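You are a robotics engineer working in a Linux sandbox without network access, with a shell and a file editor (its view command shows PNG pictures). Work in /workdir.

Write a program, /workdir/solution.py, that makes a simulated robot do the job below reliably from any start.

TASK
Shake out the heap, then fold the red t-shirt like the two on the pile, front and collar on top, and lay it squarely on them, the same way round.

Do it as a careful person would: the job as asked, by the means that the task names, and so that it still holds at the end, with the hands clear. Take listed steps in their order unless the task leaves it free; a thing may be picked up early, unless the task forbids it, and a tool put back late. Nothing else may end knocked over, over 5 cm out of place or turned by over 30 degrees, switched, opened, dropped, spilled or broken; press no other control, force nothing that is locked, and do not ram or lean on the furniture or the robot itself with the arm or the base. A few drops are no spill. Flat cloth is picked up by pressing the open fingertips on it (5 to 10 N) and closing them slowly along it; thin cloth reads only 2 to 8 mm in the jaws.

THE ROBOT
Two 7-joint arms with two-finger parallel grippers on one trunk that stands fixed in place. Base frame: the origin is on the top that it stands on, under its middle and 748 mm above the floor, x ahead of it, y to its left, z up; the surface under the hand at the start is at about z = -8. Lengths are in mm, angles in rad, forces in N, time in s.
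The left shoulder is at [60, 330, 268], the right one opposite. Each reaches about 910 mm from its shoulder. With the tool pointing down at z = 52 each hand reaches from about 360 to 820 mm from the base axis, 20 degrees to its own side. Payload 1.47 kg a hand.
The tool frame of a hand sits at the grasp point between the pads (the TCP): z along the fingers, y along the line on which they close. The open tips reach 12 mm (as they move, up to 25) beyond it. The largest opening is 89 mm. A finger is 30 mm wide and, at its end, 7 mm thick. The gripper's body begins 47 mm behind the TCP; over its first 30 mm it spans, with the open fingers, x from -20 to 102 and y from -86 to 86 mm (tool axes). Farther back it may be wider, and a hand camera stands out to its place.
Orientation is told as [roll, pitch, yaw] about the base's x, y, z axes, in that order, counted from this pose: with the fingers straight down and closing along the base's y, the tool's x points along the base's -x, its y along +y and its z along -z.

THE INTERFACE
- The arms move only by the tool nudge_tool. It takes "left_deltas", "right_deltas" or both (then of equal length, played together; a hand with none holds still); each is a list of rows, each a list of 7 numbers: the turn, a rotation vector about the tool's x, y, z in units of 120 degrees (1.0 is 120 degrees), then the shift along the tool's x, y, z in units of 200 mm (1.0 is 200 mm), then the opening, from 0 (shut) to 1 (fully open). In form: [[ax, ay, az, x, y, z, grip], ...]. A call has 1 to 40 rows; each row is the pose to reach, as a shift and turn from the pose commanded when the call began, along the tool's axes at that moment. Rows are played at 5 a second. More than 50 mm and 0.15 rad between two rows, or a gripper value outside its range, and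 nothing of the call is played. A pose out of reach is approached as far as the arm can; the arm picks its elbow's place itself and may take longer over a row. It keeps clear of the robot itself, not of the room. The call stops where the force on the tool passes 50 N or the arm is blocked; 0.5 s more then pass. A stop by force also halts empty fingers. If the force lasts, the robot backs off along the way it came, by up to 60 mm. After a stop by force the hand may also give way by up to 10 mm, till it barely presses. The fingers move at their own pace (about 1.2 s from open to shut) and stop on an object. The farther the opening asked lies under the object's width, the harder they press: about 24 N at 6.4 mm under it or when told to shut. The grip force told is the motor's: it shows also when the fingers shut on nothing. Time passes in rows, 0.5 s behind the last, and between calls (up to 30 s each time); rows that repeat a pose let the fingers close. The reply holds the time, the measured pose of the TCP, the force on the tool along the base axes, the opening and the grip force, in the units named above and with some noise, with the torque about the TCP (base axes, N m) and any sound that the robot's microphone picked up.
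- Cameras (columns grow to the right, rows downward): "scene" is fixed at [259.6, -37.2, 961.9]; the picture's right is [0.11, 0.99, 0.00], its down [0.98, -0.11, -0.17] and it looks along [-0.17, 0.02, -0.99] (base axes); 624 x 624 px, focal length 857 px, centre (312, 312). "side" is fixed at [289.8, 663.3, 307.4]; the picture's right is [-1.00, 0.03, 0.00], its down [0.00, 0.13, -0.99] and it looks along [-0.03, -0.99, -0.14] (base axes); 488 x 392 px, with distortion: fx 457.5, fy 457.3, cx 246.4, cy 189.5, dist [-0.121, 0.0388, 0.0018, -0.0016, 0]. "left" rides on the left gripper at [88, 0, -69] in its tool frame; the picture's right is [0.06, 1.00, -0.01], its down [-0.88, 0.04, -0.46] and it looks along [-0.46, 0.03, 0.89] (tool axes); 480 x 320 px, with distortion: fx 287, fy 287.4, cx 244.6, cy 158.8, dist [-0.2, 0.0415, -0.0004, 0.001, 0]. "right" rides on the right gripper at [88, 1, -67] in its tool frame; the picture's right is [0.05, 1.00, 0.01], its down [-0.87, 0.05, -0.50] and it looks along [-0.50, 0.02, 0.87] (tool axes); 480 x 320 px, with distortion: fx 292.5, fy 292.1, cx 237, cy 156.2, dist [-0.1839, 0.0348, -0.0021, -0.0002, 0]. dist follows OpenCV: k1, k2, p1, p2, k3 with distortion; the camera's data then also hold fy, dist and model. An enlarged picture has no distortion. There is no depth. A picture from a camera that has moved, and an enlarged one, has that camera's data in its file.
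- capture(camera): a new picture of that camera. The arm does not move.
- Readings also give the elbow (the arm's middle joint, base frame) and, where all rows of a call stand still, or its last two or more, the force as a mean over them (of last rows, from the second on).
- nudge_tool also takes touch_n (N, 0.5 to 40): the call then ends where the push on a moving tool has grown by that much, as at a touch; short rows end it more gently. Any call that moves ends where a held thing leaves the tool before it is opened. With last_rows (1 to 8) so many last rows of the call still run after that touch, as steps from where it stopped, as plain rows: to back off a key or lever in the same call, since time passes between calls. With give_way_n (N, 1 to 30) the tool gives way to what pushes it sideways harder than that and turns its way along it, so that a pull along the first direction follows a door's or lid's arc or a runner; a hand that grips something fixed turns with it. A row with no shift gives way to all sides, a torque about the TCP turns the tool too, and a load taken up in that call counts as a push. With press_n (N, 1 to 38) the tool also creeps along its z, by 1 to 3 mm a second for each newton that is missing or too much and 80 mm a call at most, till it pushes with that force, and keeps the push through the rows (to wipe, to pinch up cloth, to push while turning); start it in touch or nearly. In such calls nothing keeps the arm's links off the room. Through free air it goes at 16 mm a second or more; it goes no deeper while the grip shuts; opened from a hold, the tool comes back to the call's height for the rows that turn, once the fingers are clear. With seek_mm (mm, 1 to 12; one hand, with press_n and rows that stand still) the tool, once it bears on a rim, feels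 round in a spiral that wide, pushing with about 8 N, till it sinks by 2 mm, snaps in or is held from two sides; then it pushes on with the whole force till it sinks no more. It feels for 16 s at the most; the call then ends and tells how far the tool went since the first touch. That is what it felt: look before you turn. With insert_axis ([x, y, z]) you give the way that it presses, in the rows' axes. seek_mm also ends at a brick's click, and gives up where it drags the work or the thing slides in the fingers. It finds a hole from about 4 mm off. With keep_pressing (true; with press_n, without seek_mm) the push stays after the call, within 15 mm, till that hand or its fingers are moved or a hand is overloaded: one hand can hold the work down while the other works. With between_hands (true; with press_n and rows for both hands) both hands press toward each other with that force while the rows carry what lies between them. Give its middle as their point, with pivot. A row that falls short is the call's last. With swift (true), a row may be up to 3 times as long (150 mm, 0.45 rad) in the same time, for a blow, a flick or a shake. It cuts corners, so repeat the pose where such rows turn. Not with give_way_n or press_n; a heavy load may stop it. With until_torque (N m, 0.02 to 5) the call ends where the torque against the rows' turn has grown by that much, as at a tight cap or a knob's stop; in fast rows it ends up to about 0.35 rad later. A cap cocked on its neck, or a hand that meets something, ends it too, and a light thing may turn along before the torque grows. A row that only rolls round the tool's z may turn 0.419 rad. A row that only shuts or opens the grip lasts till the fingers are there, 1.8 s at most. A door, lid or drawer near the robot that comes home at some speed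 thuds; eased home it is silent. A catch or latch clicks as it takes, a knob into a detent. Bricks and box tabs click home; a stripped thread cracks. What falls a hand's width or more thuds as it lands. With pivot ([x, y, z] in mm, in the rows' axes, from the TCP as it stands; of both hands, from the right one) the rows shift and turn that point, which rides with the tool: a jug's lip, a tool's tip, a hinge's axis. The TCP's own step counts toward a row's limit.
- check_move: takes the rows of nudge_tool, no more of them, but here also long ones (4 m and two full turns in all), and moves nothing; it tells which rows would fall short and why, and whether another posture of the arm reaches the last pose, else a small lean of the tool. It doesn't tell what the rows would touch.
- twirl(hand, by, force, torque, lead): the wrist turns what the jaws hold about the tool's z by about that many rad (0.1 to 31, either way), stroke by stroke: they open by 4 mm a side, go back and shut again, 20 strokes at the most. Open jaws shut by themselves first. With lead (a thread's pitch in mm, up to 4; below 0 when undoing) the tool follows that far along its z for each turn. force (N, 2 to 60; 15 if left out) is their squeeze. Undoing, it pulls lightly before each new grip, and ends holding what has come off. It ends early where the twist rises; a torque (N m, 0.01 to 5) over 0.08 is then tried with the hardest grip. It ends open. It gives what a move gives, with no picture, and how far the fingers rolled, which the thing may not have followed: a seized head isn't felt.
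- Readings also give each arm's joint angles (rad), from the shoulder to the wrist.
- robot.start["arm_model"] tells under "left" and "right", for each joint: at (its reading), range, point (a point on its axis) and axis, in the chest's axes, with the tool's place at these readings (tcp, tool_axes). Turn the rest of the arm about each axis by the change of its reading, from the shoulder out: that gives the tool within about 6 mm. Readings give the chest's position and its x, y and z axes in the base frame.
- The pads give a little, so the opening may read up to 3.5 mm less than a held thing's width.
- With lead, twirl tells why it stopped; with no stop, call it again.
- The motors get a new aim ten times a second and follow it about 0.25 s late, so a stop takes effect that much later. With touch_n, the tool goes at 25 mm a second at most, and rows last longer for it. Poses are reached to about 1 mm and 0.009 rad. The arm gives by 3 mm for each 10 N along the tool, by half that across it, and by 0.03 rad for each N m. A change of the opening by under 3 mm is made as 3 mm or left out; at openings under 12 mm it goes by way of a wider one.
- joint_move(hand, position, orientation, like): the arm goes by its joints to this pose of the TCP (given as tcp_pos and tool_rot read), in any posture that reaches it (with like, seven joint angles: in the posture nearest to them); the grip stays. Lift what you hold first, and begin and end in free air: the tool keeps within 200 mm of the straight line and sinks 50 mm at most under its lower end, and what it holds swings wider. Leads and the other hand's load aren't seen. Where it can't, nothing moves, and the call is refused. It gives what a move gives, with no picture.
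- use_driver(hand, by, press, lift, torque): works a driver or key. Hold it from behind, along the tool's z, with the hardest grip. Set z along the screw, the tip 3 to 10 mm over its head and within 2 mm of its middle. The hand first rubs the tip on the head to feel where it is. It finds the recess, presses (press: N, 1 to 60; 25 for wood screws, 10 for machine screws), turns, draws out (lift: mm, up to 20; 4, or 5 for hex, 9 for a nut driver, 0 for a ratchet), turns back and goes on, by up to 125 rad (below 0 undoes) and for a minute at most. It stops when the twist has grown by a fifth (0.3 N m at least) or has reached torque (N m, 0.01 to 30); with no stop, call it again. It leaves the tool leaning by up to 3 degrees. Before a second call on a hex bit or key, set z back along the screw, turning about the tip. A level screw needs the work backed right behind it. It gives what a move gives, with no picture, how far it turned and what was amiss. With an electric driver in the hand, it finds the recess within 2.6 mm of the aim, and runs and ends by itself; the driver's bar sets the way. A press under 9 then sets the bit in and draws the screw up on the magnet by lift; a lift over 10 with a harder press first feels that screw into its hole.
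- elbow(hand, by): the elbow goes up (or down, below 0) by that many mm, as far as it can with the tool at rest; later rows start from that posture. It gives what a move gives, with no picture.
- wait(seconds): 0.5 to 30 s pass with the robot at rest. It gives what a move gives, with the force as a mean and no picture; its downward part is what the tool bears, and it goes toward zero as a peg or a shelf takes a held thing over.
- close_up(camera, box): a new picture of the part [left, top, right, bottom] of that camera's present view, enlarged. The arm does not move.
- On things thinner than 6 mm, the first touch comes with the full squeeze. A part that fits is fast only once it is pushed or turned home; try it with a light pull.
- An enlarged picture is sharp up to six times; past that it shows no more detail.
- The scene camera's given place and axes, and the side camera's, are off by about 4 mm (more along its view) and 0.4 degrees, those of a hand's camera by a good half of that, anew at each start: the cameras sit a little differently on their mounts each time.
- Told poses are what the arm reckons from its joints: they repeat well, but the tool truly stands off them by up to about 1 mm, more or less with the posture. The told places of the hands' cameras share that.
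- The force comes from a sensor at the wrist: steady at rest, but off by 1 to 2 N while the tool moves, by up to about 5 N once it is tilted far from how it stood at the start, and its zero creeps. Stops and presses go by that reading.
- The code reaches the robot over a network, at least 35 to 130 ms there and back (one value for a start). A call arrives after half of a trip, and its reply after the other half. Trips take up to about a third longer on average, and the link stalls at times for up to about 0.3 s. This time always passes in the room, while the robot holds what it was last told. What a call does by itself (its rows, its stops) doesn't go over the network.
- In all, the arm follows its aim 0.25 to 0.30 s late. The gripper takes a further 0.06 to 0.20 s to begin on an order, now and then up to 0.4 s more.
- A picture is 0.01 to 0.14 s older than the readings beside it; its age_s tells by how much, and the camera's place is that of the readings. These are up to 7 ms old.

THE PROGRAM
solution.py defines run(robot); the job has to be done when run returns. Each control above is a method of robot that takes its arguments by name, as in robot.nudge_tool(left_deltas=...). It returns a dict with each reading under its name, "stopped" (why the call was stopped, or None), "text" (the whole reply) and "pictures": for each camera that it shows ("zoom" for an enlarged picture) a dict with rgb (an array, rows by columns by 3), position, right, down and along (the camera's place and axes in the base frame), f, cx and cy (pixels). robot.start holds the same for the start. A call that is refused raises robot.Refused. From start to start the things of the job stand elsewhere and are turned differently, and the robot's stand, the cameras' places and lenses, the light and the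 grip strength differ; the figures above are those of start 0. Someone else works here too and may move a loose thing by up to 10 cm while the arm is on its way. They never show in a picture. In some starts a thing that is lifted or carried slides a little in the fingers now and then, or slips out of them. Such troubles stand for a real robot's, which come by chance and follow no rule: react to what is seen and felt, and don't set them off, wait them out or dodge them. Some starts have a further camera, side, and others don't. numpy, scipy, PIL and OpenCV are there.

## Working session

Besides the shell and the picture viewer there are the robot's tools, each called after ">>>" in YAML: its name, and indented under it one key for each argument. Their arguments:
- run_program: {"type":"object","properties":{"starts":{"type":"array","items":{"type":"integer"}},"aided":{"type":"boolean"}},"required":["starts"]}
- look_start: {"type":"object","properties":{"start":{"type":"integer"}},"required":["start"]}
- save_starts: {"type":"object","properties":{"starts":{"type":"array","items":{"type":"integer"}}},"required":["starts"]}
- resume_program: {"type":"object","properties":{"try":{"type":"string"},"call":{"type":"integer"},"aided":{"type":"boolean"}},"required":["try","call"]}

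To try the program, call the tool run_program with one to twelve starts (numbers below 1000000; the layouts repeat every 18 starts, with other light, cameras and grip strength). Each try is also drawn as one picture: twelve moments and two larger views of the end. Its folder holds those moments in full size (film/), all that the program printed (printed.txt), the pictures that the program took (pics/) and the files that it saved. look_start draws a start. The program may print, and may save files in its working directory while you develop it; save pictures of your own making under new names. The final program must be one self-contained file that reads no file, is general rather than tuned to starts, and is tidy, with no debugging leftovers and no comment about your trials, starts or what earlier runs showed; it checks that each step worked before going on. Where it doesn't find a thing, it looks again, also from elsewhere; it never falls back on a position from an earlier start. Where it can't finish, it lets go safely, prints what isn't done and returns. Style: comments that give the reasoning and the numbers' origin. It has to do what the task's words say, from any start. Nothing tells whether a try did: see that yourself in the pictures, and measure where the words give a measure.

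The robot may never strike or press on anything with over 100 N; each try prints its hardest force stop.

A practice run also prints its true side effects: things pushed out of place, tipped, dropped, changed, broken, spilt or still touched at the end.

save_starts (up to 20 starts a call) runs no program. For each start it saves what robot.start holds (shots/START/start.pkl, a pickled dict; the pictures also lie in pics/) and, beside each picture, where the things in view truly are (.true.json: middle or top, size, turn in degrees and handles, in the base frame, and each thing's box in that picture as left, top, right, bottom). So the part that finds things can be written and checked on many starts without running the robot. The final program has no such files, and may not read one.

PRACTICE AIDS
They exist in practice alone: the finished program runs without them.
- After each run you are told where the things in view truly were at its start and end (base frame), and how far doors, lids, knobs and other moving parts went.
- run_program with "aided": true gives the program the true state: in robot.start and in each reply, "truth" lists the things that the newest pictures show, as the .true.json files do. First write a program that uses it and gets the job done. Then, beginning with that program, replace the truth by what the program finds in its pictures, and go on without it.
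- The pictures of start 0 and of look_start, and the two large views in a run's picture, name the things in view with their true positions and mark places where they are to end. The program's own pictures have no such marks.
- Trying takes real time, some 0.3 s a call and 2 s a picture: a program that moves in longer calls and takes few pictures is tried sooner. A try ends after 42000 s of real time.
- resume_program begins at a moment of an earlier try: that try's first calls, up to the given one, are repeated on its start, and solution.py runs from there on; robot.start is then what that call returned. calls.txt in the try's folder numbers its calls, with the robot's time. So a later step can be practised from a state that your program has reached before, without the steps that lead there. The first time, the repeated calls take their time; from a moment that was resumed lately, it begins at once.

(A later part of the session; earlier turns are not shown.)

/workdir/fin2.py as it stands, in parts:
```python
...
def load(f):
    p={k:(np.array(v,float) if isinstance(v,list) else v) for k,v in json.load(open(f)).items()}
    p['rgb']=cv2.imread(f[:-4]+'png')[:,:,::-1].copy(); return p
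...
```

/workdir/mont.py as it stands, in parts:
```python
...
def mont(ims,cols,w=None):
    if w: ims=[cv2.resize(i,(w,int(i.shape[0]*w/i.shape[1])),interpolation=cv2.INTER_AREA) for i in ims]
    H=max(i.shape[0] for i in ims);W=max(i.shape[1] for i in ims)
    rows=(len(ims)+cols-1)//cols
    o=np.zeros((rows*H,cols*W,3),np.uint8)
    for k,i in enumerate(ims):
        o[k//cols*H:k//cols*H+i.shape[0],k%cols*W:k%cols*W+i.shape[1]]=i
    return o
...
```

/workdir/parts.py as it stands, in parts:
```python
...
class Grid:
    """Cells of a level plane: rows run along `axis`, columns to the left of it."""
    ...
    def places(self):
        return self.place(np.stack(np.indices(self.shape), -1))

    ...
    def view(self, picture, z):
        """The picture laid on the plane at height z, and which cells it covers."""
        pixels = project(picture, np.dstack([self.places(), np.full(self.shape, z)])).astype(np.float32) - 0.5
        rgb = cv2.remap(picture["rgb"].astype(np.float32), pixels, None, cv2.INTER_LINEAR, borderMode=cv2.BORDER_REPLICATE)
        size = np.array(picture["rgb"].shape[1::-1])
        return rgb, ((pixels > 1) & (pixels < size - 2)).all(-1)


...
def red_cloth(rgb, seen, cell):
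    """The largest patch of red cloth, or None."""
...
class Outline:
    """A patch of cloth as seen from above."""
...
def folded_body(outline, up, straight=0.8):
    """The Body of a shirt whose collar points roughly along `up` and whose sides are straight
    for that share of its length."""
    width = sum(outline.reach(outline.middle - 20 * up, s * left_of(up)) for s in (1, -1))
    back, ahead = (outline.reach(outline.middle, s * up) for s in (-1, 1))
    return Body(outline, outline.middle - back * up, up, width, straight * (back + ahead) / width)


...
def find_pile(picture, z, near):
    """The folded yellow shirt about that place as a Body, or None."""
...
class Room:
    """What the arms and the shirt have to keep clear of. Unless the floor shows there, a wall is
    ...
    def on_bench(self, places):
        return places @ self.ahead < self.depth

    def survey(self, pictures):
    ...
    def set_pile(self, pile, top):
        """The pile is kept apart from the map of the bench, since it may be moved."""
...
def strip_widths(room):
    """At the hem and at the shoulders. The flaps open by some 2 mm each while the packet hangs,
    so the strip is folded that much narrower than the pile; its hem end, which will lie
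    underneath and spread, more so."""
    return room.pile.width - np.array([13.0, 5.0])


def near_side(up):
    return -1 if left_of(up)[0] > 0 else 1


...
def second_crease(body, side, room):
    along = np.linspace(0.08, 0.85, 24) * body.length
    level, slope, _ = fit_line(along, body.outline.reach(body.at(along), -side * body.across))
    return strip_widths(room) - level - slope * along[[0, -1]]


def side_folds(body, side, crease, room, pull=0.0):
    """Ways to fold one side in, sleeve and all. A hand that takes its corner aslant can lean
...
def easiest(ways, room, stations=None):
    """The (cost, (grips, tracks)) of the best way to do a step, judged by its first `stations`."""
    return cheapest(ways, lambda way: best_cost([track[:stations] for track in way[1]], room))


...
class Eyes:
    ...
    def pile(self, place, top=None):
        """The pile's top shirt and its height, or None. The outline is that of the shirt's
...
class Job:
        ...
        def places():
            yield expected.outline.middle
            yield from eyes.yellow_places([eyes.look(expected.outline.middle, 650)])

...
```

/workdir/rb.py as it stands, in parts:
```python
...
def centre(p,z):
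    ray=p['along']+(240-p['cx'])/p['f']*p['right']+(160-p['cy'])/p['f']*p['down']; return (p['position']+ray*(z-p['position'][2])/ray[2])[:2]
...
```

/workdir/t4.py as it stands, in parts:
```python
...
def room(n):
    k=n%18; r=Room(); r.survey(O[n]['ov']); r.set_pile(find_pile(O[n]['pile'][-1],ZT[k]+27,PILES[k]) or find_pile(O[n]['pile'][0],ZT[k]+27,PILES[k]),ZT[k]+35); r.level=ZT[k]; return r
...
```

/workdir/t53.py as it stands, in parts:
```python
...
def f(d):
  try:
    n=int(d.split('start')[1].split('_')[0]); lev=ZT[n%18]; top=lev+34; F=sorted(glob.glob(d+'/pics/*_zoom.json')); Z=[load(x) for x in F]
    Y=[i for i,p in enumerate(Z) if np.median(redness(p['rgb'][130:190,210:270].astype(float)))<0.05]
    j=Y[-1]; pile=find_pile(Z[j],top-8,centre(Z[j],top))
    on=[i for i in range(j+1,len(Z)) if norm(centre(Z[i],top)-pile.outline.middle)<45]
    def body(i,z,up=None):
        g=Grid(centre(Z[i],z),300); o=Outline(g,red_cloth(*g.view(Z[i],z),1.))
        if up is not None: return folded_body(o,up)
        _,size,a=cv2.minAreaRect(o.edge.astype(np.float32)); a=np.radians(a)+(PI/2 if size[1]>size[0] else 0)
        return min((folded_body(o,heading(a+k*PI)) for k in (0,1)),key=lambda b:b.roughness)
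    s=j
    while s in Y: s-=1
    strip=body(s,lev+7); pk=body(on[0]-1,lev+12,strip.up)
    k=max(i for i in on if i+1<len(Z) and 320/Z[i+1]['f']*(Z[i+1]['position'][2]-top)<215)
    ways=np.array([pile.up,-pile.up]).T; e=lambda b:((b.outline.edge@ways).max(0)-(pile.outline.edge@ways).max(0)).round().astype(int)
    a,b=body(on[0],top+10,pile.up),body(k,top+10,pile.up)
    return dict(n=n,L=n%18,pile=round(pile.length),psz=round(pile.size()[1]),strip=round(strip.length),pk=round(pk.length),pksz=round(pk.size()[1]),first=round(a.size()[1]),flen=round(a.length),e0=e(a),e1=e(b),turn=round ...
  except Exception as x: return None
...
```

>>> run_program:
  starts: [780,783,784,785,787,774,775,776,777,778,779,781]

```text
start 780: the program ran to its end; ended at 365 s after 181 calls; force stops 0; side effects: none; picture: runs/042_start780/film.png
truly, at the start (base frame, mm): red t-shirt middle [376.0, -197.0, 27.0], its own corners (two of the hem, then the upper outer ends) [[300.0, -175.0, -3.0], [371.0, -192.0, -3.0], [390.0, -307.0, -3.0], [349.0, -107.0, -3.0]], the middle of its top edge [447.0, -247.0, 1.0], 21% lying open; red banana plug middle [383.0, -487.0, 2.0], turned -104.0 degrees; red banana plug middle [397.0, -528.0, 1.0], turned -96.0 degrees; red patch lead middle [293.0, -496.0, -2.0]; blue banana plug middle [274.0, -571.0, 1.0], turned -36.0 degrees; blue banana plug middle [366.0, -643.0, 2.0], turned -50.0 degrees; folded yellow t-shirt middle [263.0, 139.0, 26.0]; folded blue t-shirt middle [269.0, 133.0, 6.0]; blue patch lead middle [253.0, -676.0, -2.0]
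truly, at the end (base frame, mm): red t-shirt middle [269.0, 149.0, 38.0], its own corners (two of the hem, then the upper outer ends) [[322.0, 38.0, 40.0], [217.0, 75.0, 34.0], [216.0, 134.0, 43.0], [268.0, 144.0, 31.0]], the middle of its top edge [270.0, 33.0, 39.0], 27% lying open; folded yellow t-shirt middle [264.0, 142.0, 19.0]; folded blue t-shirt middle [270.0, 134.0, 3.0]; red patch lead middle [293.0, -496.0, -2.0]; red banana plug middle [383.0, -487.0, 2.0], turned -104.0 degrees; red banana plug middle [397.0, -528.0, 1.0], turned -96.0 degrees
The red shirt lies folded on the pile.

start 783: the program ran to its end; ended at 453 s after 226 calls; force stops 0; side effects: none; picture: runs/042_start783/film.png
truly, at the start (base frame, mm): red t-shirt middle [286.0, 184.0, 29.0], its own corners (two of the hem, then the upper outer ends) [[365.0, 176.0, -1.0], [292.0, 180.0, -1.0], [253.0, 290.0, -2.0], [328.0, 100.0, -2.0]], the middle of its top edge [207.0, 220.0, 3.0], 21% lying open; red patch lead middle [288.0, 514.0, 0.0]; folded yellow t-shirt middle [177.0, -125.0, 27.0]; blue patch lead middle [329.0, 673.0, 0.0]; folded blue t-shirt middle [170.0, -120.0, 7.0]; red banana plug middle [167.0, 520.0, 3.0], turned 80.0 degrees; blue banana plug middle [247.0, 658.0, 3.0], turned 81.0 degrees
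truly, at the end (base frame, mm): red t-shirt middle [177.0, -145.0, 41.0], its own corners (two of the hem, then the upper outer ends) [[60.0, -67.0, 29.0], [224.0, -65.0, 31.0], [230.0, -102.0, 49.0], [179.0, -102.0, 42.0]], the middle of its top edge [172.0, -20.0, 40.0], 29% lying open; folded yellow t-shirt middle [177.0, -125.0, 21.0]; folded blue t-shirt middle [170.0, -119.0, 5.0]; red patch lead middle [288.0, 514.0, 0.0]; red banana plug middle [167.0, 520.0, 3.0], turned 80.0 degrees
truly, parts that move: door bolt slides from 0 (shut) to 40 (open) mm: 0 at the start, 0 to 0 on the way, 0 at the end
The red shirt lies folded on the pile.

start 784: the simulator could not run this start; take another

start 785: the program ran to its end; ended at 375 s after 179 calls; force stops 0; side effects: none; picture: runs/042_start785/film.png
truly, at the start (base frame, mm): red t-shirt middle [363.0, -182.0, 27.0], its own corners (two of the hem, then the upper outer ends) [[285.0, -192.0, -3.0], [357.0, -179.0, -3.0], [419.0, -278.0, -3.0], [304.0, -109.0, -3.0]], the middle of its top edge [449.0, -200.0, 1.0], 20% lying open; blue banana plug middle [359.0, -558.0, 1.0], turned -80.0 degrees; red banana plug middle [318.0, -507.0, 1.0], turned -82.0 degrees; red banana plug middle [322.0, -450.0, 1.0], turned -88.0 degrees; blue banana plug middle [341.0, -622.0, 1.0], turned -87.0 degrees; folded yellow t-shirt middle [269.0, 92.0, 25.0]; red patch lead middle [222.0, -485.0, -2.0]; blue patch lead middle [252.0, -593.0, -2.0]; folded blue t-shirt middle [275.0, 98.0, 5.0]; wiring chart middle [594.0, -816.0, 128.0], turned -92.0 degrees
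truly, at the end (base frame, mm): red t-shirt middle [262.0, 102.0, 38.0], its own corners (two of the hem, then the upper outer ends) [[377.0, 147.0, 43.0], [373.0, 86.0, 44.0], [265.0, 58.0, 36.0], [282.0, 151.0, 34.0]], the middle of its top edge [363.0, 87.0, 51.0], 25% lying open; folded yellow t-shirt middle [267.0, 98.0, 18.0]; folded blue t-shirt middle [274.0, 104.0, 3.0]; red patch lead middle [222.0, -485.0, -2.0]; red banana plug middle [318.0, -507.0, 1.0], turned -82.0 degrees; red banana plug middle [322.0, -450.0, 1.0], turned -88.0 degrees; blue patch lead middle [252.0, -593.0, -2.0]; blue banana plug middle [359.0, -558.0, 1.0], turned -80.0 degrees
truly, parts that move: door bolt slides from 0 (shut) to 40 (open) mm: 0 at the start, 0 to 0 on the way, 0 at the end
The red shirt lies folded on the pile.

start 787: the program ran to its end; ended at 467 s after 209 calls; force stops 0; side effects: none; picture: runs/042_start787/film.png
truly, at the start (base frame, mm): red t-shirt middle [290.0, 210.0, 27.0], its own corners (two of the hem, then the upper outer ends) [[212.0, 197.0, -3.0], [283.0, 213.0, -3.0], [350.0, 118.0, -3.0], [227.0, 280.0, -3.0]], the middle of its top edge [376.0, 197.0, 1.0], 21% lying open; folded yellow t-shirt middle [148.0, 537.0, 25.0]; folded blue t-shirt middle [155.0, 542.0, 5.0]; red banana plug middle [280.0, -93.0, 1.0], turned -89.0 degrees; blue banana plug middle [329.0, -169.0, 1.0], turned -75.0 degrees; red banana plug middle [269.0, -115.0, 1.0], turned -98.0 degrees
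truly, at the end (base frame, mm): red t-shirt middle [140.0, 537.0, 38.0], its own corners (two of the hem, then the upper outer ends) [[238.0, 548.0, 39.0], [232.0, 497.0, 41.0], [157.0, 489.0, 41.0], [134.0, 559.0, 38.0]], the middle of its top edge [247.0, 531.0, 40.0], 24% lying open; folded yellow t-shirt middle [144.0, 538.0, 20.0]; folded blue t-shirt middle [150.0, 543.0, 3.0]
The red shirt lies folded on the pile.

start 774: the program ran to its end; ended at 400 s after 183 calls; force stops 0; side effects: none; picture: runs/042_start774/film.png
truly, at the start (base frame, mm): red t-shirt middle [292.0, -71.0, 24.0], its own corners (two of the hem, then the upper outer ends) [[213.0, -69.0, -6.0], [286.0, -67.0, -6.0], [333.0, -174.0, -7.0], [244.0, 10.0, -7.0]], the middle of its top edge [374.0, -101.0, -3.0], 21% lying open; red banana plug middle [291.0, -321.0, -2.0], turned -57.0 degrees; folded yellow t-shirt middle [295.0, 369.0, 22.0]; red banana plug middle [386.0, -384.0, -2.0], turned -71.0 degrees; folded blue t-shirt middle [293.0, 377.0, 2.0]; red patch lead middle [261.0, -406.0, -5.0]
truly, at the end (base frame, mm): red t-shirt middle [295.0, 364.0, 35.0], its own corners (two of the hem, then the upper outer ends) [[294.0, 498.0, 41.0], [377.0, 437.0, 42.0], [338.0, 354.0, 33.0], [317.0, 352.0, 42.0]], the middle of its top edge [343.0, 449.0, 40.0], 26% lying open; door bolt middle [540.0, 702.0, 472.0], slid to 0.0 (shut 0.0, open 40.0); folded yellow t-shirt middle [296.0, 366.0, 16.0]; folded blue t-shirt middle [294.0, 376.0, 0.0]; blue banana plug middle [309.0, -474.0, -2.0], turned -50.0 degrees; blue patch lead middle [271.0, -569.0, -5.0]; red patch lead middle [261.0, -406.0, -5.0]; blue banana plug middle [390.0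, -551.0, -2.0], turned -64.0 degrees; red banana plug middle [386.0, -384.0, -2.0], turned -71.0 degrees; red banana plug middle [291.0, -321.0, -2.0], turned -57.0 degrees
truly, parts that move: door bolt slides from 0 (shut) to 40 (open) mm: 0 at the start, 0 to 0 on the way, 0 at the end
The red shirt lies folded on the pile.

start 775: the program ran to its end; ended at 330 s after 185 calls; force stops 0; side effects: none; picture: runs/042_start775/film.png
truly, at the start (base frame, mm): red t-shirt middle [157.0, 69.0, 32.0], its own corners (two of the hem, then the upper outer ends) [[237.0, 67.0, 1.0], [164.0, 65.0, 1.0], [116.0, 171.0, 1.0], [206.0, -13.0, 1.0]], the middle of its top edge [76.0, 98.0, 5.0], 21% lying open; red patch lead middle [259.0, 418.0, 3.0]; folded yellow t-shirt middle [368.0, -347.0, 30.0]; red banana plug middle [192.0, 395.0, 6.0], turned 136.0 degrees; folded blue t-shirt middle [363.0, -354.0, 10.0]; blue patch lead middle [331.0, 503.0, 2.0]; blue banana plug middle [229.0, 478.0, 6.0], turned 87.0 degrees; red banana plug middle [150.0, 412.0, 6.0], turned 101.0 degrees; blue banana plug middle [238.0, 518.0, 6.0], turned 88.0 degrees
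truly, at the end (base frame, mm): red t-shirt middle [385.0, -343.0, 43.0], its own corners (two of the hem, then the upper outer ends) [[279.0, -375.0, 47.0], [294.0, -308.0, 38.0], [361.0, -276.0, 47.0], [351.0, -373.0, 36.0]], the middle of its top edge [273.0, -353.0, 47.0], 25% lying open; folded yellow t-shirt middle [368.0, -348.0, 23.0]; blue banana plug middle [238.0, 518.0, 6.0], turned 88.0 degrees; blue banana plug middle [229.0, 478.0, 6.0], turned 87.0 degrees; folded blue t-shirt middle [362.0, -354.0, 7.0]; red patch lead middle [259.0, 418.0, 3.0]; blue patch lead middle [331.0, 503.0, 2.0]; red banana plug middle [192.0, 395.0, 6.0], turned 136.0 degrees; red banana plug middle [150.0, 412.0, 6.0], turned 101.0 degrees
The red shirt lies folded on the pile.

start 776: the program ran to its end; ended at 374 s after 179 calls; force stops 0; side effects: none; picture: runs/042_start776/film.png
truly, at the start (base frame, mm): red t-shirt middle [357.0, 120.0, 24.0], its own corners (two of the hem, then the upper outer ends) [[278.0, 116.0, -7.0], [351.0, 123.0, -7.0], [406.0, 20.0, -7.0], [303.0, 197.0, -7.0]], the middle of its top edge [441.0, 96.0, -3.0], 20% lying open; folded yellow t-shirt middle [318.0, 461.0, 22.0]; folded blue t-shirt middle [322.0, 468.0, 2.0]; red banana plug middle [415.0, -272.0, -2.0], turned -101.0 degrees; red banana plug middle [344.0, -275.0, -2.0], turned -22.0 degrees; red patch lead middle [299.0, -292.0, -6.0]; blue banana plug middle [344.0, -372.0, -2.0], turned -93.0 degrees
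truly, at the end (base frame, mm): red t-shirt middle [304.0, 461.0, 33.0], its own corners (two of the hem, then the upper outer ends) [[407.0, 508.0, 40.0], [407.0, 450.0, 32.0], [323.0, 409.0, 34.0], [321.0, 482.0, 32.0]], the middle of its top edge [404.0, 487.0, 40.0], 24% lying open; folded yellow t-shirt middle [317.0, 461.0, 15.0]; folded blue t-shirt middle [322.0, 468.0, -1.0]; blue patch lead middle [244.0, -396.0, -5.0]; blue banana plug middle [341.0, -430.0, -2.0], turned -93.0 degrees; blue banana plug middle [344.0, -372.0, -2.0], turned -93.0 degrees
truly, parts that move: door bolt slides from 0 (shut) to 40 (open) mm: 0 at the start, 0 to 0 on the way, 0 at the end
The red shirt lies folded on the pile.

start 777: the program ran to its end; ended at 327 s after 166 calls; force stops 0; side effects: none; picture: runs/042_start777/film.png
truly, at the start (base frame, mm): red t-shirt middle [327.0, -50.0, 29.0], its own corners (two of the hem, then the upper outer ends) [[251.0, -27.0, -2.0], [321.0, -45.0, -2.0], [339.0, -160.0, -2.0], [301.0, 41.0, -2.0]], the middle of its top edge [398.0, -100.0, 2.0], 20% lying open; red banana plug middle [381.0, -450.0, 3.0], turned -76.0 degrees; red banana plug middle [387.0, -476.0, 3.0], turned -71.0 degrees; blue banana plug middle [388.0, -532.0, 3.0], turned -88.0 degrees; folded yellow t-shirt middle [371.0, 284.0, 27.0]; folded blue t-shirt middle [375.0, 291.0, 7.0]; blue banana plug middle [390.0, -590.0, 3.0], turned -88.0 degrees; wiring chart middle [671.0, -719.0, 130.0], turned -88.0 degrees
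truly, at the end (base frame, mm): red t-shirt middle [369.0, 286.0, 40.0], its own corners (two of the hem, then the upper outer ends) [[468.0, 322.0, 43.0], [473.0, 248.0, 40.0], [391.0, 225.0, 41.0], [366.0, 312.0, 42.0]], the middle of its top edge [468.0, 315.0, 54.0], 24% lying open; folded yellow t-shirt middle [370.0, 285.0, 22.0]; folded blue t-shirt middle [375.0, 291.0, 5.0]
The red shirt lies folded on the pile.

start 778: the program ran to its end; ended at 346 s after 177 calls; force stops 0; side effects: none; picture: runs/042_start778/film.png
truly, at the start (base frame, mm): red t-shirt middle [355.0, -35.0, 22.0], its own corners (two of the hem, then the upper outer ends) [[285.0, -72.0, -8.0], [347.0, -35.0, -8.0], [441.0, -104.0, -8.0], [272.0, 12.0, -8.0]], the middle of its top edge [440.0, -20.0, -4.0], 20% lying open; folded yellow t-shirt middle [354.0, 171.0, 20.0]; folded blue t-shirt middle [358.0, 178.0, 0.0]; red banana plug middle [334.0, -396.0, -4.0], turned -42.0 degrees; red banana plug middle [357.0, -442.0, -4.0], turned -24.0 degrees; red patch lead middle [275.0, -485.0, -7.0]; blue banana plug middle [382.0, -532.0, -4.0], turned -89.0 degrees
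truly, at the end (base frame, mm): red t-shirt middle [333.0, 166.0, 34.0], its own corners (two of the hem, then the upper outer ends) [[434.0, 215.0, 33.0], [435.0, 161.0, 33.0], [357.0, 148.0, 33.0], [343.0, 178.0, 38.0]], the middle of its top edge [445.0, 173.0, 32.0], 25% lying open; folded yellow t-shirt middle [355.0, 171.0, 15.0]; red patch lead middle [275.0, -485.0, -7.0]; folded blue t-shirt middle [360.0, 178.0, -1.0]; red banana plug middle [357.0, -442.0, -4.0], turned -24.0 degrees; red banana plug middle [334.0, -396.0, -4.0], turned -42.0 degrees
The red shirt lies folded on the pile.

start 779: the program ran to its end; ended at 337 s after 185 calls; force stops 0; side effects: none; picture: runs/042_start779/film.png
truly, at the start (base frame, mm): red t-shirt middle [367.0, 34.0, 31.0], its own corners (two of the hem, then the upper outer ends) [[289.0, 52.0, 1.0], [361.0, 39.0, 1.0], [385.0, -75.0, 0.0], [336.0, 123.0, 0.0]], the middle of its top edge [440.0, -12.0, 5.0], 21% lying open; red banana plug middle [352.0, -314.0, 5.0], turned -99.0 degrees; folded yellow t-shirt middle [419.0, 327.0, 29.0]; folded blue t-shirt middle [427.0, 329.0, 9.0]; red patch lead middle [234.0, -328.0, 2.0]; red banana plug middle [302.0, -393.0, 5.0], turned -100.0 degrees; blue banana plug middle [330.0, -478.0, 5.0], turned -96.0 degrees
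truly, at the end (base frame, mm): red t-shirt middle [399.0, 336.0, 43.0], its own corners (two of the hem, then the upper outer ends) [[508.0, 297.0, 44.0], [444.0, 213.0, 47.0], [379.0, 277.0, 41.0], [443.0, 344.0, 42.0]], the middle of its top edge [488.0, 276.0, 46.0], 25% lying open; folded yellow t-shirt middle [419.0, 327.0, 24.0]; folded blue t-shirt middle [427.0, 329.0, 7.0]; blue patch lead middle [228.0, -497.0, 2.0]; red banana plug middle [302.0, -393.0, 5.0], turned -100.0 degrees; red patch lead middle [234.0, -328.0, 2.0]
The red shirt lies folded on the pile.

start 781: the program ran to its end; ended at 350 s after 172 calls; force stops 0; side effects: none; picture: runs/042_start781/film.png
truly, at the start (base frame, mm): red t-shirt middle [328.0, -42.0, 29.0], its own corners (two of the hem, then the upper outer ends) [[251.0, -61.0, -1.0], [321.0, -40.0, -1.0], [394.0, -131.0, -2.0], [260.0, 24.0, -2.0]], the middle of its top edge [415.0, -50.0, 2.0], 20% lying open; folded yellow t-shirt middle [294.0, 311.0, 27.0]; folded blue t-shirt middle [299.0, 318.0, 7.0]; red banana plug middle [389.0, -391.0, 3.0], turned -101.0 degrees; red patch lead middle [277.0, -391.0, 0.0]; red banana plug middle [356.0, -409.0, 3.0], turned -77.0 degrees; blue banana plug middle [405.0, -465.0, 3.0], turned -75.0 degrees
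truly, at the end (base frame, mm): red t-shirt middle [277.0, 313.0, 39.0], its own corners (two of the hem, then the upper outer ends) [[380.0, 338.0, 45.0], [369.0, 296.0, 44.0], [273.0, 266.0, 37.0], [316.0, 354.0, 42.0]], the middle of its top edge [387.0, 318.0, 43.0], 25% lying open; folded yellow t-shirt middle [293.0, 312.0, 21.0]; folded blue t-shirt middle [299.0, 318.0, 5.0]; blue patch lead middle [316.0, -512.0, 0.0]; red patch lead middle [277.0, -391.0, 0.0]; red banana plug middle [356.0, -409.0, 3.0], turned -77.0 degrees; red banana plug middle [389.0, -391.0, 3.0], turned -101.0 degrees
The red shirt lies folded on the pile.
```

```bash
cd /workdir; ls -la runs | grep 042_; ls -la runs/042_start784* 2>/dev/null | head -20; OMP_NUM_THREADS=1 timeout 500 python3 fin2.py '042_start77*,042_start780,042_start781,042_start783,042_start785,042_start787' 300 4
```

```text
drwxr-xr-x   4 agent agent  4096 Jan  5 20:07 042_start774
drwxr-xr-x   4 agent agent  4096 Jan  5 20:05 042_start775
drwxr-xr-x   4 agent agent  4096 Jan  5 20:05 042_start776
drwxr-xr-x   4 agent agent  4096 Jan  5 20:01 042_start777
drwxr-xr-x   4 agent agent  4096 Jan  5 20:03 042_start778
drwxr-xr-x   4 agent agent  4096 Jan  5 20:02 042_start779
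drwxr-xr-x   4 agent agent  4096 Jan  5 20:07 042_start780
drwxr-xr-x   4 agent agent  4096 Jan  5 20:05 042_start781
drwxr-xr-x   4 agent agent  4096 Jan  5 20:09 042_start783
drwxr-xr-x   4 agent agent  4096 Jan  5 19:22 042_start784
drwxr-xr-x   4 agent agent  4096 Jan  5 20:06 042_start785
drwxr-xr-x   4 agent agent  4096 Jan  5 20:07 042_start787
total 160
drwxr-xr-x   4 agent agent   4096 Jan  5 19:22 .
drwxr-xr-x 317 agent agent  12288 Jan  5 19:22 ..
drwxr-xr-x   2 agent agent  16384 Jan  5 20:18 .link
drwxr-xr-x   2 agent agent   4096 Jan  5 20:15 pics
-rw-r--r--   1 agent agent     87 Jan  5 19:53 printed.txt
-rw-r--r--   1 agent agent 119337 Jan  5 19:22 solution.py
774 edges [ 8. -2.  0.  1.] size [2. 6.] turn 1.0 out 7
775 edges [ 1.  7. -2.  1.] size [-4.  7.] turn -2.0 out 4
776 edges [-7.  3.  8. -6.] size [-8. -1.] turn 5.0 out 4
777 edges [ 6. -9.  2. -7.] size [-6. -5.] turn 2.0 out 4
778 edges [-11.  16.  -1.  -2.] size [-2.  6.] turn 1.0 out 4
779 edges [-5.  7.  2.  6.] size [ 3. -2.] turn -2.0 out 7
780 edges [11.  6. 10. -2.] size [ 6. 17.] turn 2.0 out 9
781 edges [-4.  7.  1. -3.] size [-2.  2.] turn -0.0 out 3
783 edges [10. 14.  7.  6.] size [15. 18.] turn -4.0 out 8
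785 edges [-3. -4.  3. -3.] size [ 0. -6.] turn 1.0 out 4
787 edges [ 8. -5. -1. -4.] size [-12.  -0.] turn 4.0 out 4
```

View /workdir/tmp/a.png

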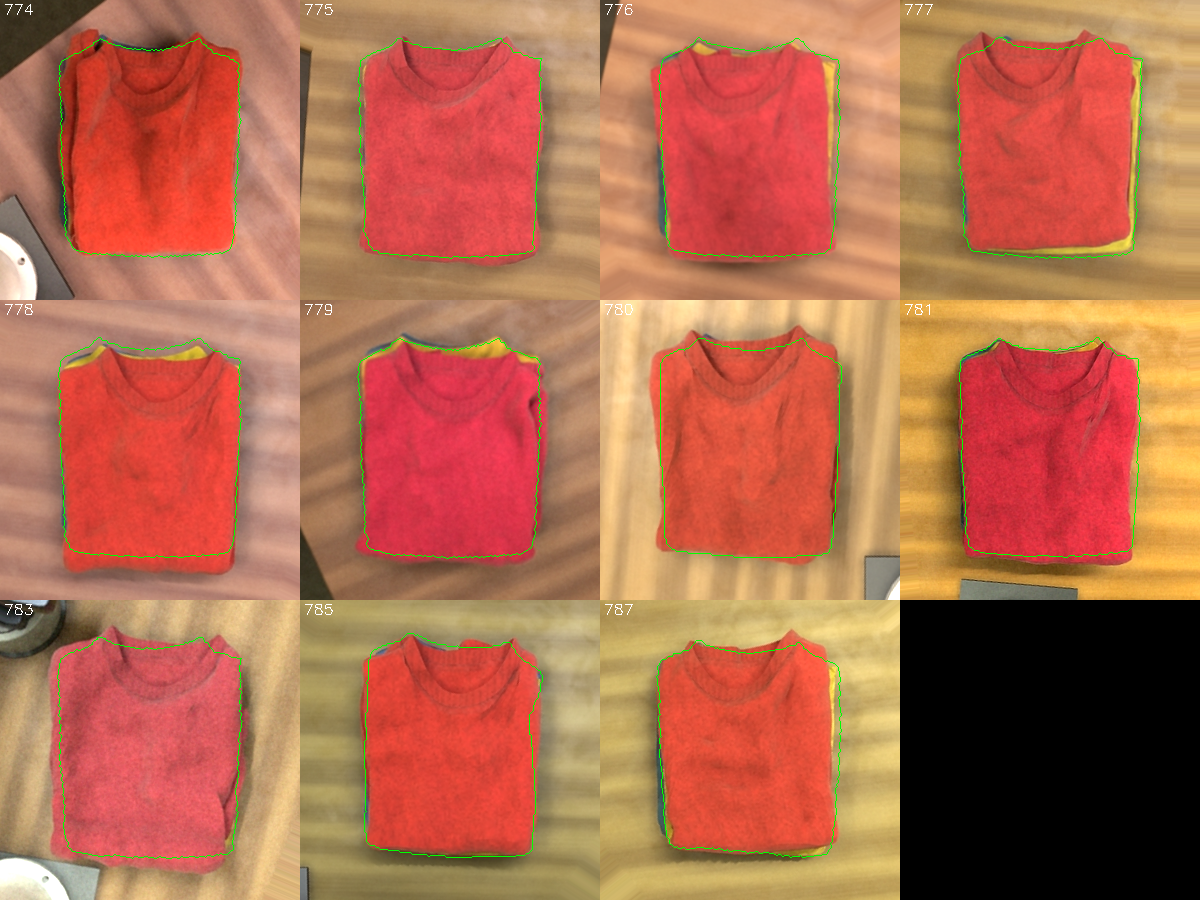

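```bash
cd /workdir; cat runs/042_start784/printed.txt; ls -la --time-style=full-iso runs/042_start784/pics | awk '{print $7,$9}' | grep png | cut -c1-8,19- | tr '\n' ';'
```

```text
Setback: a fold did not lie as it should.
Starting over: the shirt is not on the pile.
00:00:00 000_left.png;00:00:00 000_right.png;00:00:00 000_scene.png;00:00:00 000_side.png;00:00:00 001_left.png;00:00:00 002_right.png;00:00:00 006_left.png;00:00:00 007_right.png;00:00:00 012_left.png;00:00:00 013_zoom.png;00:00:00 016_left.png;00:00:00 017_zoom.png;00:00:00 031_right.png;00:00:00 032_zoom.png;00:00:00 040_left.png;00:00:00 041_right.png;00:00:00 062_right.png;00:00:00 066_right.png;00:00:00 067_zoom.png;00:00:00 076_left.png;00:00:00 077_right.png;00:00:00 096_right.png;00:00:00 097_zoom.png;00:00:00 098_zoom.png;00:00:00 101_right.png;00:00:00 102_zoom.png;00:00:00 109_left.png;00:00:00 110_right.png;00:00:00 123_right.png;00:00:00 124_zoom.png;00:00:00 131_left.png;00:00:00 132_right.png;00:00:00 145_right.png;00:00:00 146_zoom.png;00:00:00 151_right.png;00:00:00 152_zoom.png;00:00:00 159_left.png;00:00:00 160_right.png;00:00:00 177_right.png;00:00:00 180_right.png;00:00:00 181_zoom.png;00:00:00 189_left.png;00:00:00 190_right.png;00:00:00 210_right.png;00:00:00 211_zoom.png;00:00:00 218_left.png;00:00:00 219_right.png;00:00:00 236_right.png;00:00:00 237_zoom.png;00:00:00 244_left.png;00:00:00 245_right.png;00:00:00 263_right.png;00:00:00 264_zoom.png;00:00:00 272_left.png;00:00:00 273_right.png;
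```

```bash
cd /workdir; cat mont.py; cat t69.py; cat rb.py; ls runs/042_start784/.link | tail -5; ls runs/042_start784/.link | wc -l; cat > t72.py <<'E'
# t72.py RUN [w] [cols]: all zoom pictures of a final-build run as top views
import sys,glob,cv2,numpy as np
from parts import *; from mont import mont; from fin2 import load
d='runs/'+sys.argv[1].replace('_','_start'); w=int(sys.argv[2]) if len(sys.argv)>2 else 330
ims=[]
for f in sorted(glob.glob(d+'/pics/*_zoom.json')):
    p=load(f); g=Grid((350,float(sys.argv[4]) if len(sys.argv)>4 else 0),400,800/(w-1),(-1.,0)); im,seen=g.view(p,5); im=(im*seen[...,None]).astype(np.uint8)[:,:,::-1].copy(); im=cv2.resize(im,(w,w))
    cv2.putText(im,f.split('/')[-1][:3],(3,14),0,.5,(255,255,255),1); ims.append(im)
cv2.imwrite('tmp/a.png',mont(ims,int(sys.argv[3]) if len(sys.argv)>3 else 5))
E
python3 t72.py 042_784 330 5 -100
```

```text
import sys,cv2,numpy as np
def mont(ims,cols,w=None):
    if w: ims=[cv2.resize(i,(w,int(i.shape[0]*w/i.shape[1])),interpolation=cv2.INTER_AREA) for i in ims]
    H=max(i.shape[0] for i in ims);W=max(i.shape[1] for i in ims)
    rows=(len(ims)+cols-1)//cols
    o=np.zeros((rows*H,cols*W,3),np.uint8)
    for k,i in enumerate(ims):
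        o[k//cols*H:k//cols*H+i.shape[0],k%cols*W:k%cols*W+i.shape[1]]=i
    return o
if __name__=='__main__':
    out,cols,w=sys.argv[1],int(sys.argv[2]),int(sys.argv[3])
    ims=[]
    for f in sys.argv[4:]:
        i=cv2.imread(f)
        i=cv2.resize(i,(w,int(i.shape[0]*w/i.shape[1])),interpolation=cv2.INTER_AREA)
        cv2.putText(i,'/'.join(f.split('/')[-3:]).replace('pics/','').replace('.png','')[-28:],(3,12),0,0.4,(255,255,255),1)
        ims.append(i)
    cv2.imwrite(out,mont(ims,cols))
# t69.py RUN:tag,tag ... : top views (x up) of the last n shirt pictures before the first setback
import pickle,cv2,numpy as np,sys
from parts import *; from mont import mont
ims=[]
for a in sys.argv[1:]:
    r,sel=a.split(':'); P=pickle.load(open(f'runs/{r[:3]}_start{r[4:]}/pics.pkl','rb'))
    Q=[p for p in P if p['who'].startswith('enlarge<shirt')]
    for s in sel.split(','):
        t,k=s.split('@'); p=[p for p in Q if p['tag'].startswith(t)][int(k)]
        g=Grid((340,0),330,2.2,(-1.,0.)); rgb,seen=g.view(p,0); im=np.ascontiguousarray((rgb*seen[...,None]).astype(np.uint8)[:,:,::-1]); cv2.putText(im,r+' '+s,(3,14),0,.5,(255,255,255),1); ims.append(im)
cv2.imwrite('tmp/a.png',mont(ims,4))
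# rebuild(run) -> room, pictures; body(p, z, up)
import pickle,numpy as np
from parts import *
np.set_printoptions(precision=2,suppress=True,linewidth=170)
def centre(p,z):
    ray=p['along']+(240-p['cx'])/p['f']*p['right']+(160-p['cy'])/p['f']*p['down']; return (p['position']+ray*(z-p['position'][2])/ray[2])[:2]
def rebuild(r):
    d=f'runs/{r[:3]}_start{r[4:]}'; P=pickle.load(open(d+'/pics.pkl','rb'))
    t=[l for l in open(d+'/log.txt') if l.startswith('room')][0].replace('[',' ').replace(']',' ').split(); top=float(t[9])
    room=Room(); room.survey([p for p in P if 'overviews<get' in p['who']]); pp=[p for p in P if p['who'].startswith('enlarge<pile')][0]
    room.set_pile(find_pile(pp,top-8,centre(pp,top)),top); room.level=float(t[1]); return room,P
def shirt(room,P,tag,k,dz=4):
    p=[p for p in P if p['who'].startswith('enlarge<shirt') and p['tag'].startswith(tag)][k]; z=room.level+dz
    g=Grid(centre(p,z),350); rgb,seen=g.view(p,z); return Outline(g,red_cloth(rgb,seen&room.on_bench(g.places()),1.))
def why(tracks,room):
    c,plan=next(plan_tracks(tracks,room)); print('total',round(c)); B={}
    for h in HANDS:
        B[h],_,s=arm_shape(h,plan[h]); print(h[0],'strain',s.round().astype(int),'room',room.cost(B[h]).round().astype(int))
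    print('gap',np.diag(arms_gap(B['left'],B['right'])).round().astype(int))
    bt=[arm_shape(h,np.linspace(p,np.vstack([p[1:],p[-1:]]),4)[1:3].reshape(-1,7))[0] for h,p in plan.items()]
    print('between',np.diag(arms_gap(*bt)).reshape(2,-1).min(0).round().astype(int)); return plan
call97
call98
call99
pid
up
494
```

View /workdir/tmp/a.png

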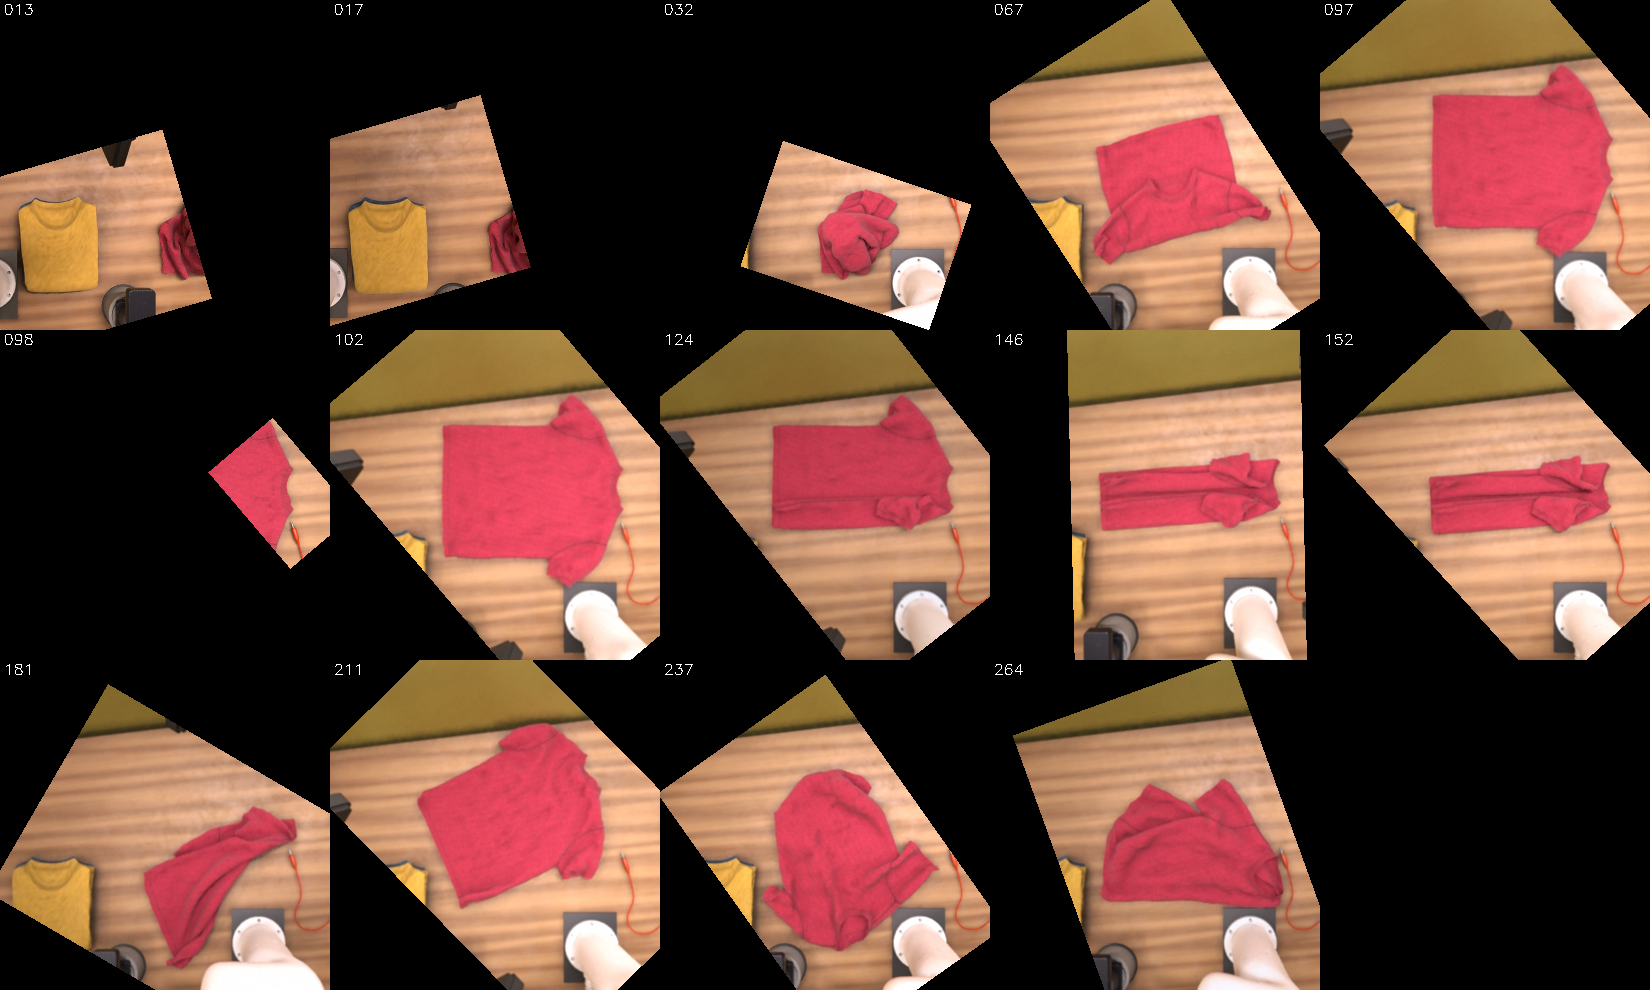

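```bash
cd /workdir; cat > rb2.py <<'E'
# rebuild for final-build runs, from pics/
import glob,numpy as np
from parts import *; from fin2 import load,centre; from rb import why
def pic(r,n): return load(glob.glob(f'runs/{r[:3]}_start{r[4:]}/pics/{n:03d}_*.json')[0])
def rebuild(r,level,top=None):
    d=f'runs/{r[:3]}_start{r[4:]}'; F=[f for f in sorted(glob.glob(d+'/pics/*.json')) if '/000_' not in f]
    top=top or level+34; room=Room(); room.survey([load(f) for f in F[2:4]]); pp=load([f for f in F if 'zoom' in f][0])
    room.set_pile(find_pile(pp,top-8,centre(pp,top)),top); room.level=level; return room
def shirt(room,r,n,dz=4):
    p=pic(r,n); z=room.level+dz; g=Grid(centre(p,z),350); rgb,seen=g.view(p,z); return Outline(g,red_cloth(rgb,seen&room.on_bench(g.places()),1.))
E
cat > t73.py <<'E'
from rb2 import *; from data import ZT; from mont import mont
r='042_784'; room=rebuild(r,ZT[10]); print(room.pile.width,room.pile.length,room.depth,room.ahead,room.walled,strip_widths(room))
up=np.array([0,-1.])
for n,st in((102,.5),(124,.5),(146,.8)):
    b=folded_body(shirt(room,r,n),up,st); print(n,b.hem,b.up,b.width,b.length,b.roughness)
b=folded_body(shirt(room,r,124),up,.5); side=-near_side(b.up); cr=second_crease(b,side,room); print(side,cr)
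c,(grips,tracks)=easiest(side_folds(b,side,cr,room),room); print(c,[(g.held,g.out,g.opening) for g in grips])
plan=why(tracks,room); print(plan)
ims=[]
for n in (124,131,132,146):
    g=Grid((420,-200),260,1.,(-1.,0)); im,seen=g.view(pic(r,n),room.level+4); ims.append((im*seen[...,None]).astype(np.uint8)[:,:,::-1].copy())
cv2.imwrite('tmp/a.png',mont(ims,2))
E
OMP_NUM_THREADS=1 python3 t73.py
```

```text
176.50454545454545 217.5 563.9999999999998 [0.99 0.11] True [163.5 171.5]
102 [358.91  28.98] [-0.01 -1.  ] 323.69580419580416 441.5 2.556600246962469
124 [392.77  28.41] [ 0. -1.] 252.41666666666669 440.5 2.6832552004437287
146 [330.02  34.38] [ 0.1  -0.99] 146.14583333333331 434.5 8.792835834186874
1 [33.1  54.38]
129.5095134008991 [(array([495.96,   1.53]), array([0.76, 0.65]), np.float64(39.37902223360625)), (array([ 516.56, -327.67]), array([ 0.71, -0.71]), np.float64(41.0))]
total 18
l strain [0 0 0 0 0 0 0 0] room [3 0 0 0 0 0 0 0]
r strain [0 0 0 0 0 0 0 1] room [0 0 0 0 0 0 0 0]
gap [268 266 277 291 287 281 296 297]
between [267 270 281 288 283 292 296 297]
{'left': array([[508.7 ,  12.31,  -4.3 ,   5.41,  -0.19,   0.23,  39.38],
       [483.13,   1.51,  27.5 ,   5.18,  -0.14,   0.27,   0.  ],
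       [449.56,   1.44,  48.  ,   4.95,  -0.07,   0.29,   0.  ],
       [408.06,   1.35,  50.2 ,   4.71,  -0.25,   0.3 ,   0.  ],
       [374.48,   1.28,  34.1 ,   4.71,  -0.25,   0.3 ,   0.  ],
       [361.65,   1.25,   6.7 ,   4.71,  -0.25,   0.3 ,   0.  ],
       [321.65,   1.17,  13.7 ,   4.71,  -0.  ,   0.3 ,  42.  ],
       [311.65,   1.15,  61.7 ,   4.71,  -0.25,   0.3 ,  42.  ]]), 'right': array([[ 528.96, -340.02,   -4.3 ,    0.79,   -0.21,   -0.21,   41.  ],
       [ 504.15, -327.7 ,   26.56,    1.05,   -0.15,   -0.26,    0.  ],
       [ 471.64, -327.77,   46.47,    1.31,   -0.32,   -0.23,    0.  ],
       [ 431.47, -327.85,   48.67,    1.57,   -0.25,   -0.3 ,    0.  ],
       [ 398.97, -327.92,   33.16,    1.57,   -0.25,   -0.3 ,    0.  ],
       [ 386.55, -327.95,    6.7 ,    1.57,   -0.25,   -0.3 ,    0.  ],
       [ 346.55, -328.03,   22.7 ,    1.57,    0.  ,   -0.3 ,   42.  ],
       [ 336.55, -328.05,   61.7 ,    1.57,    0.  ,   -0.3 ,   42.  ]])}
```

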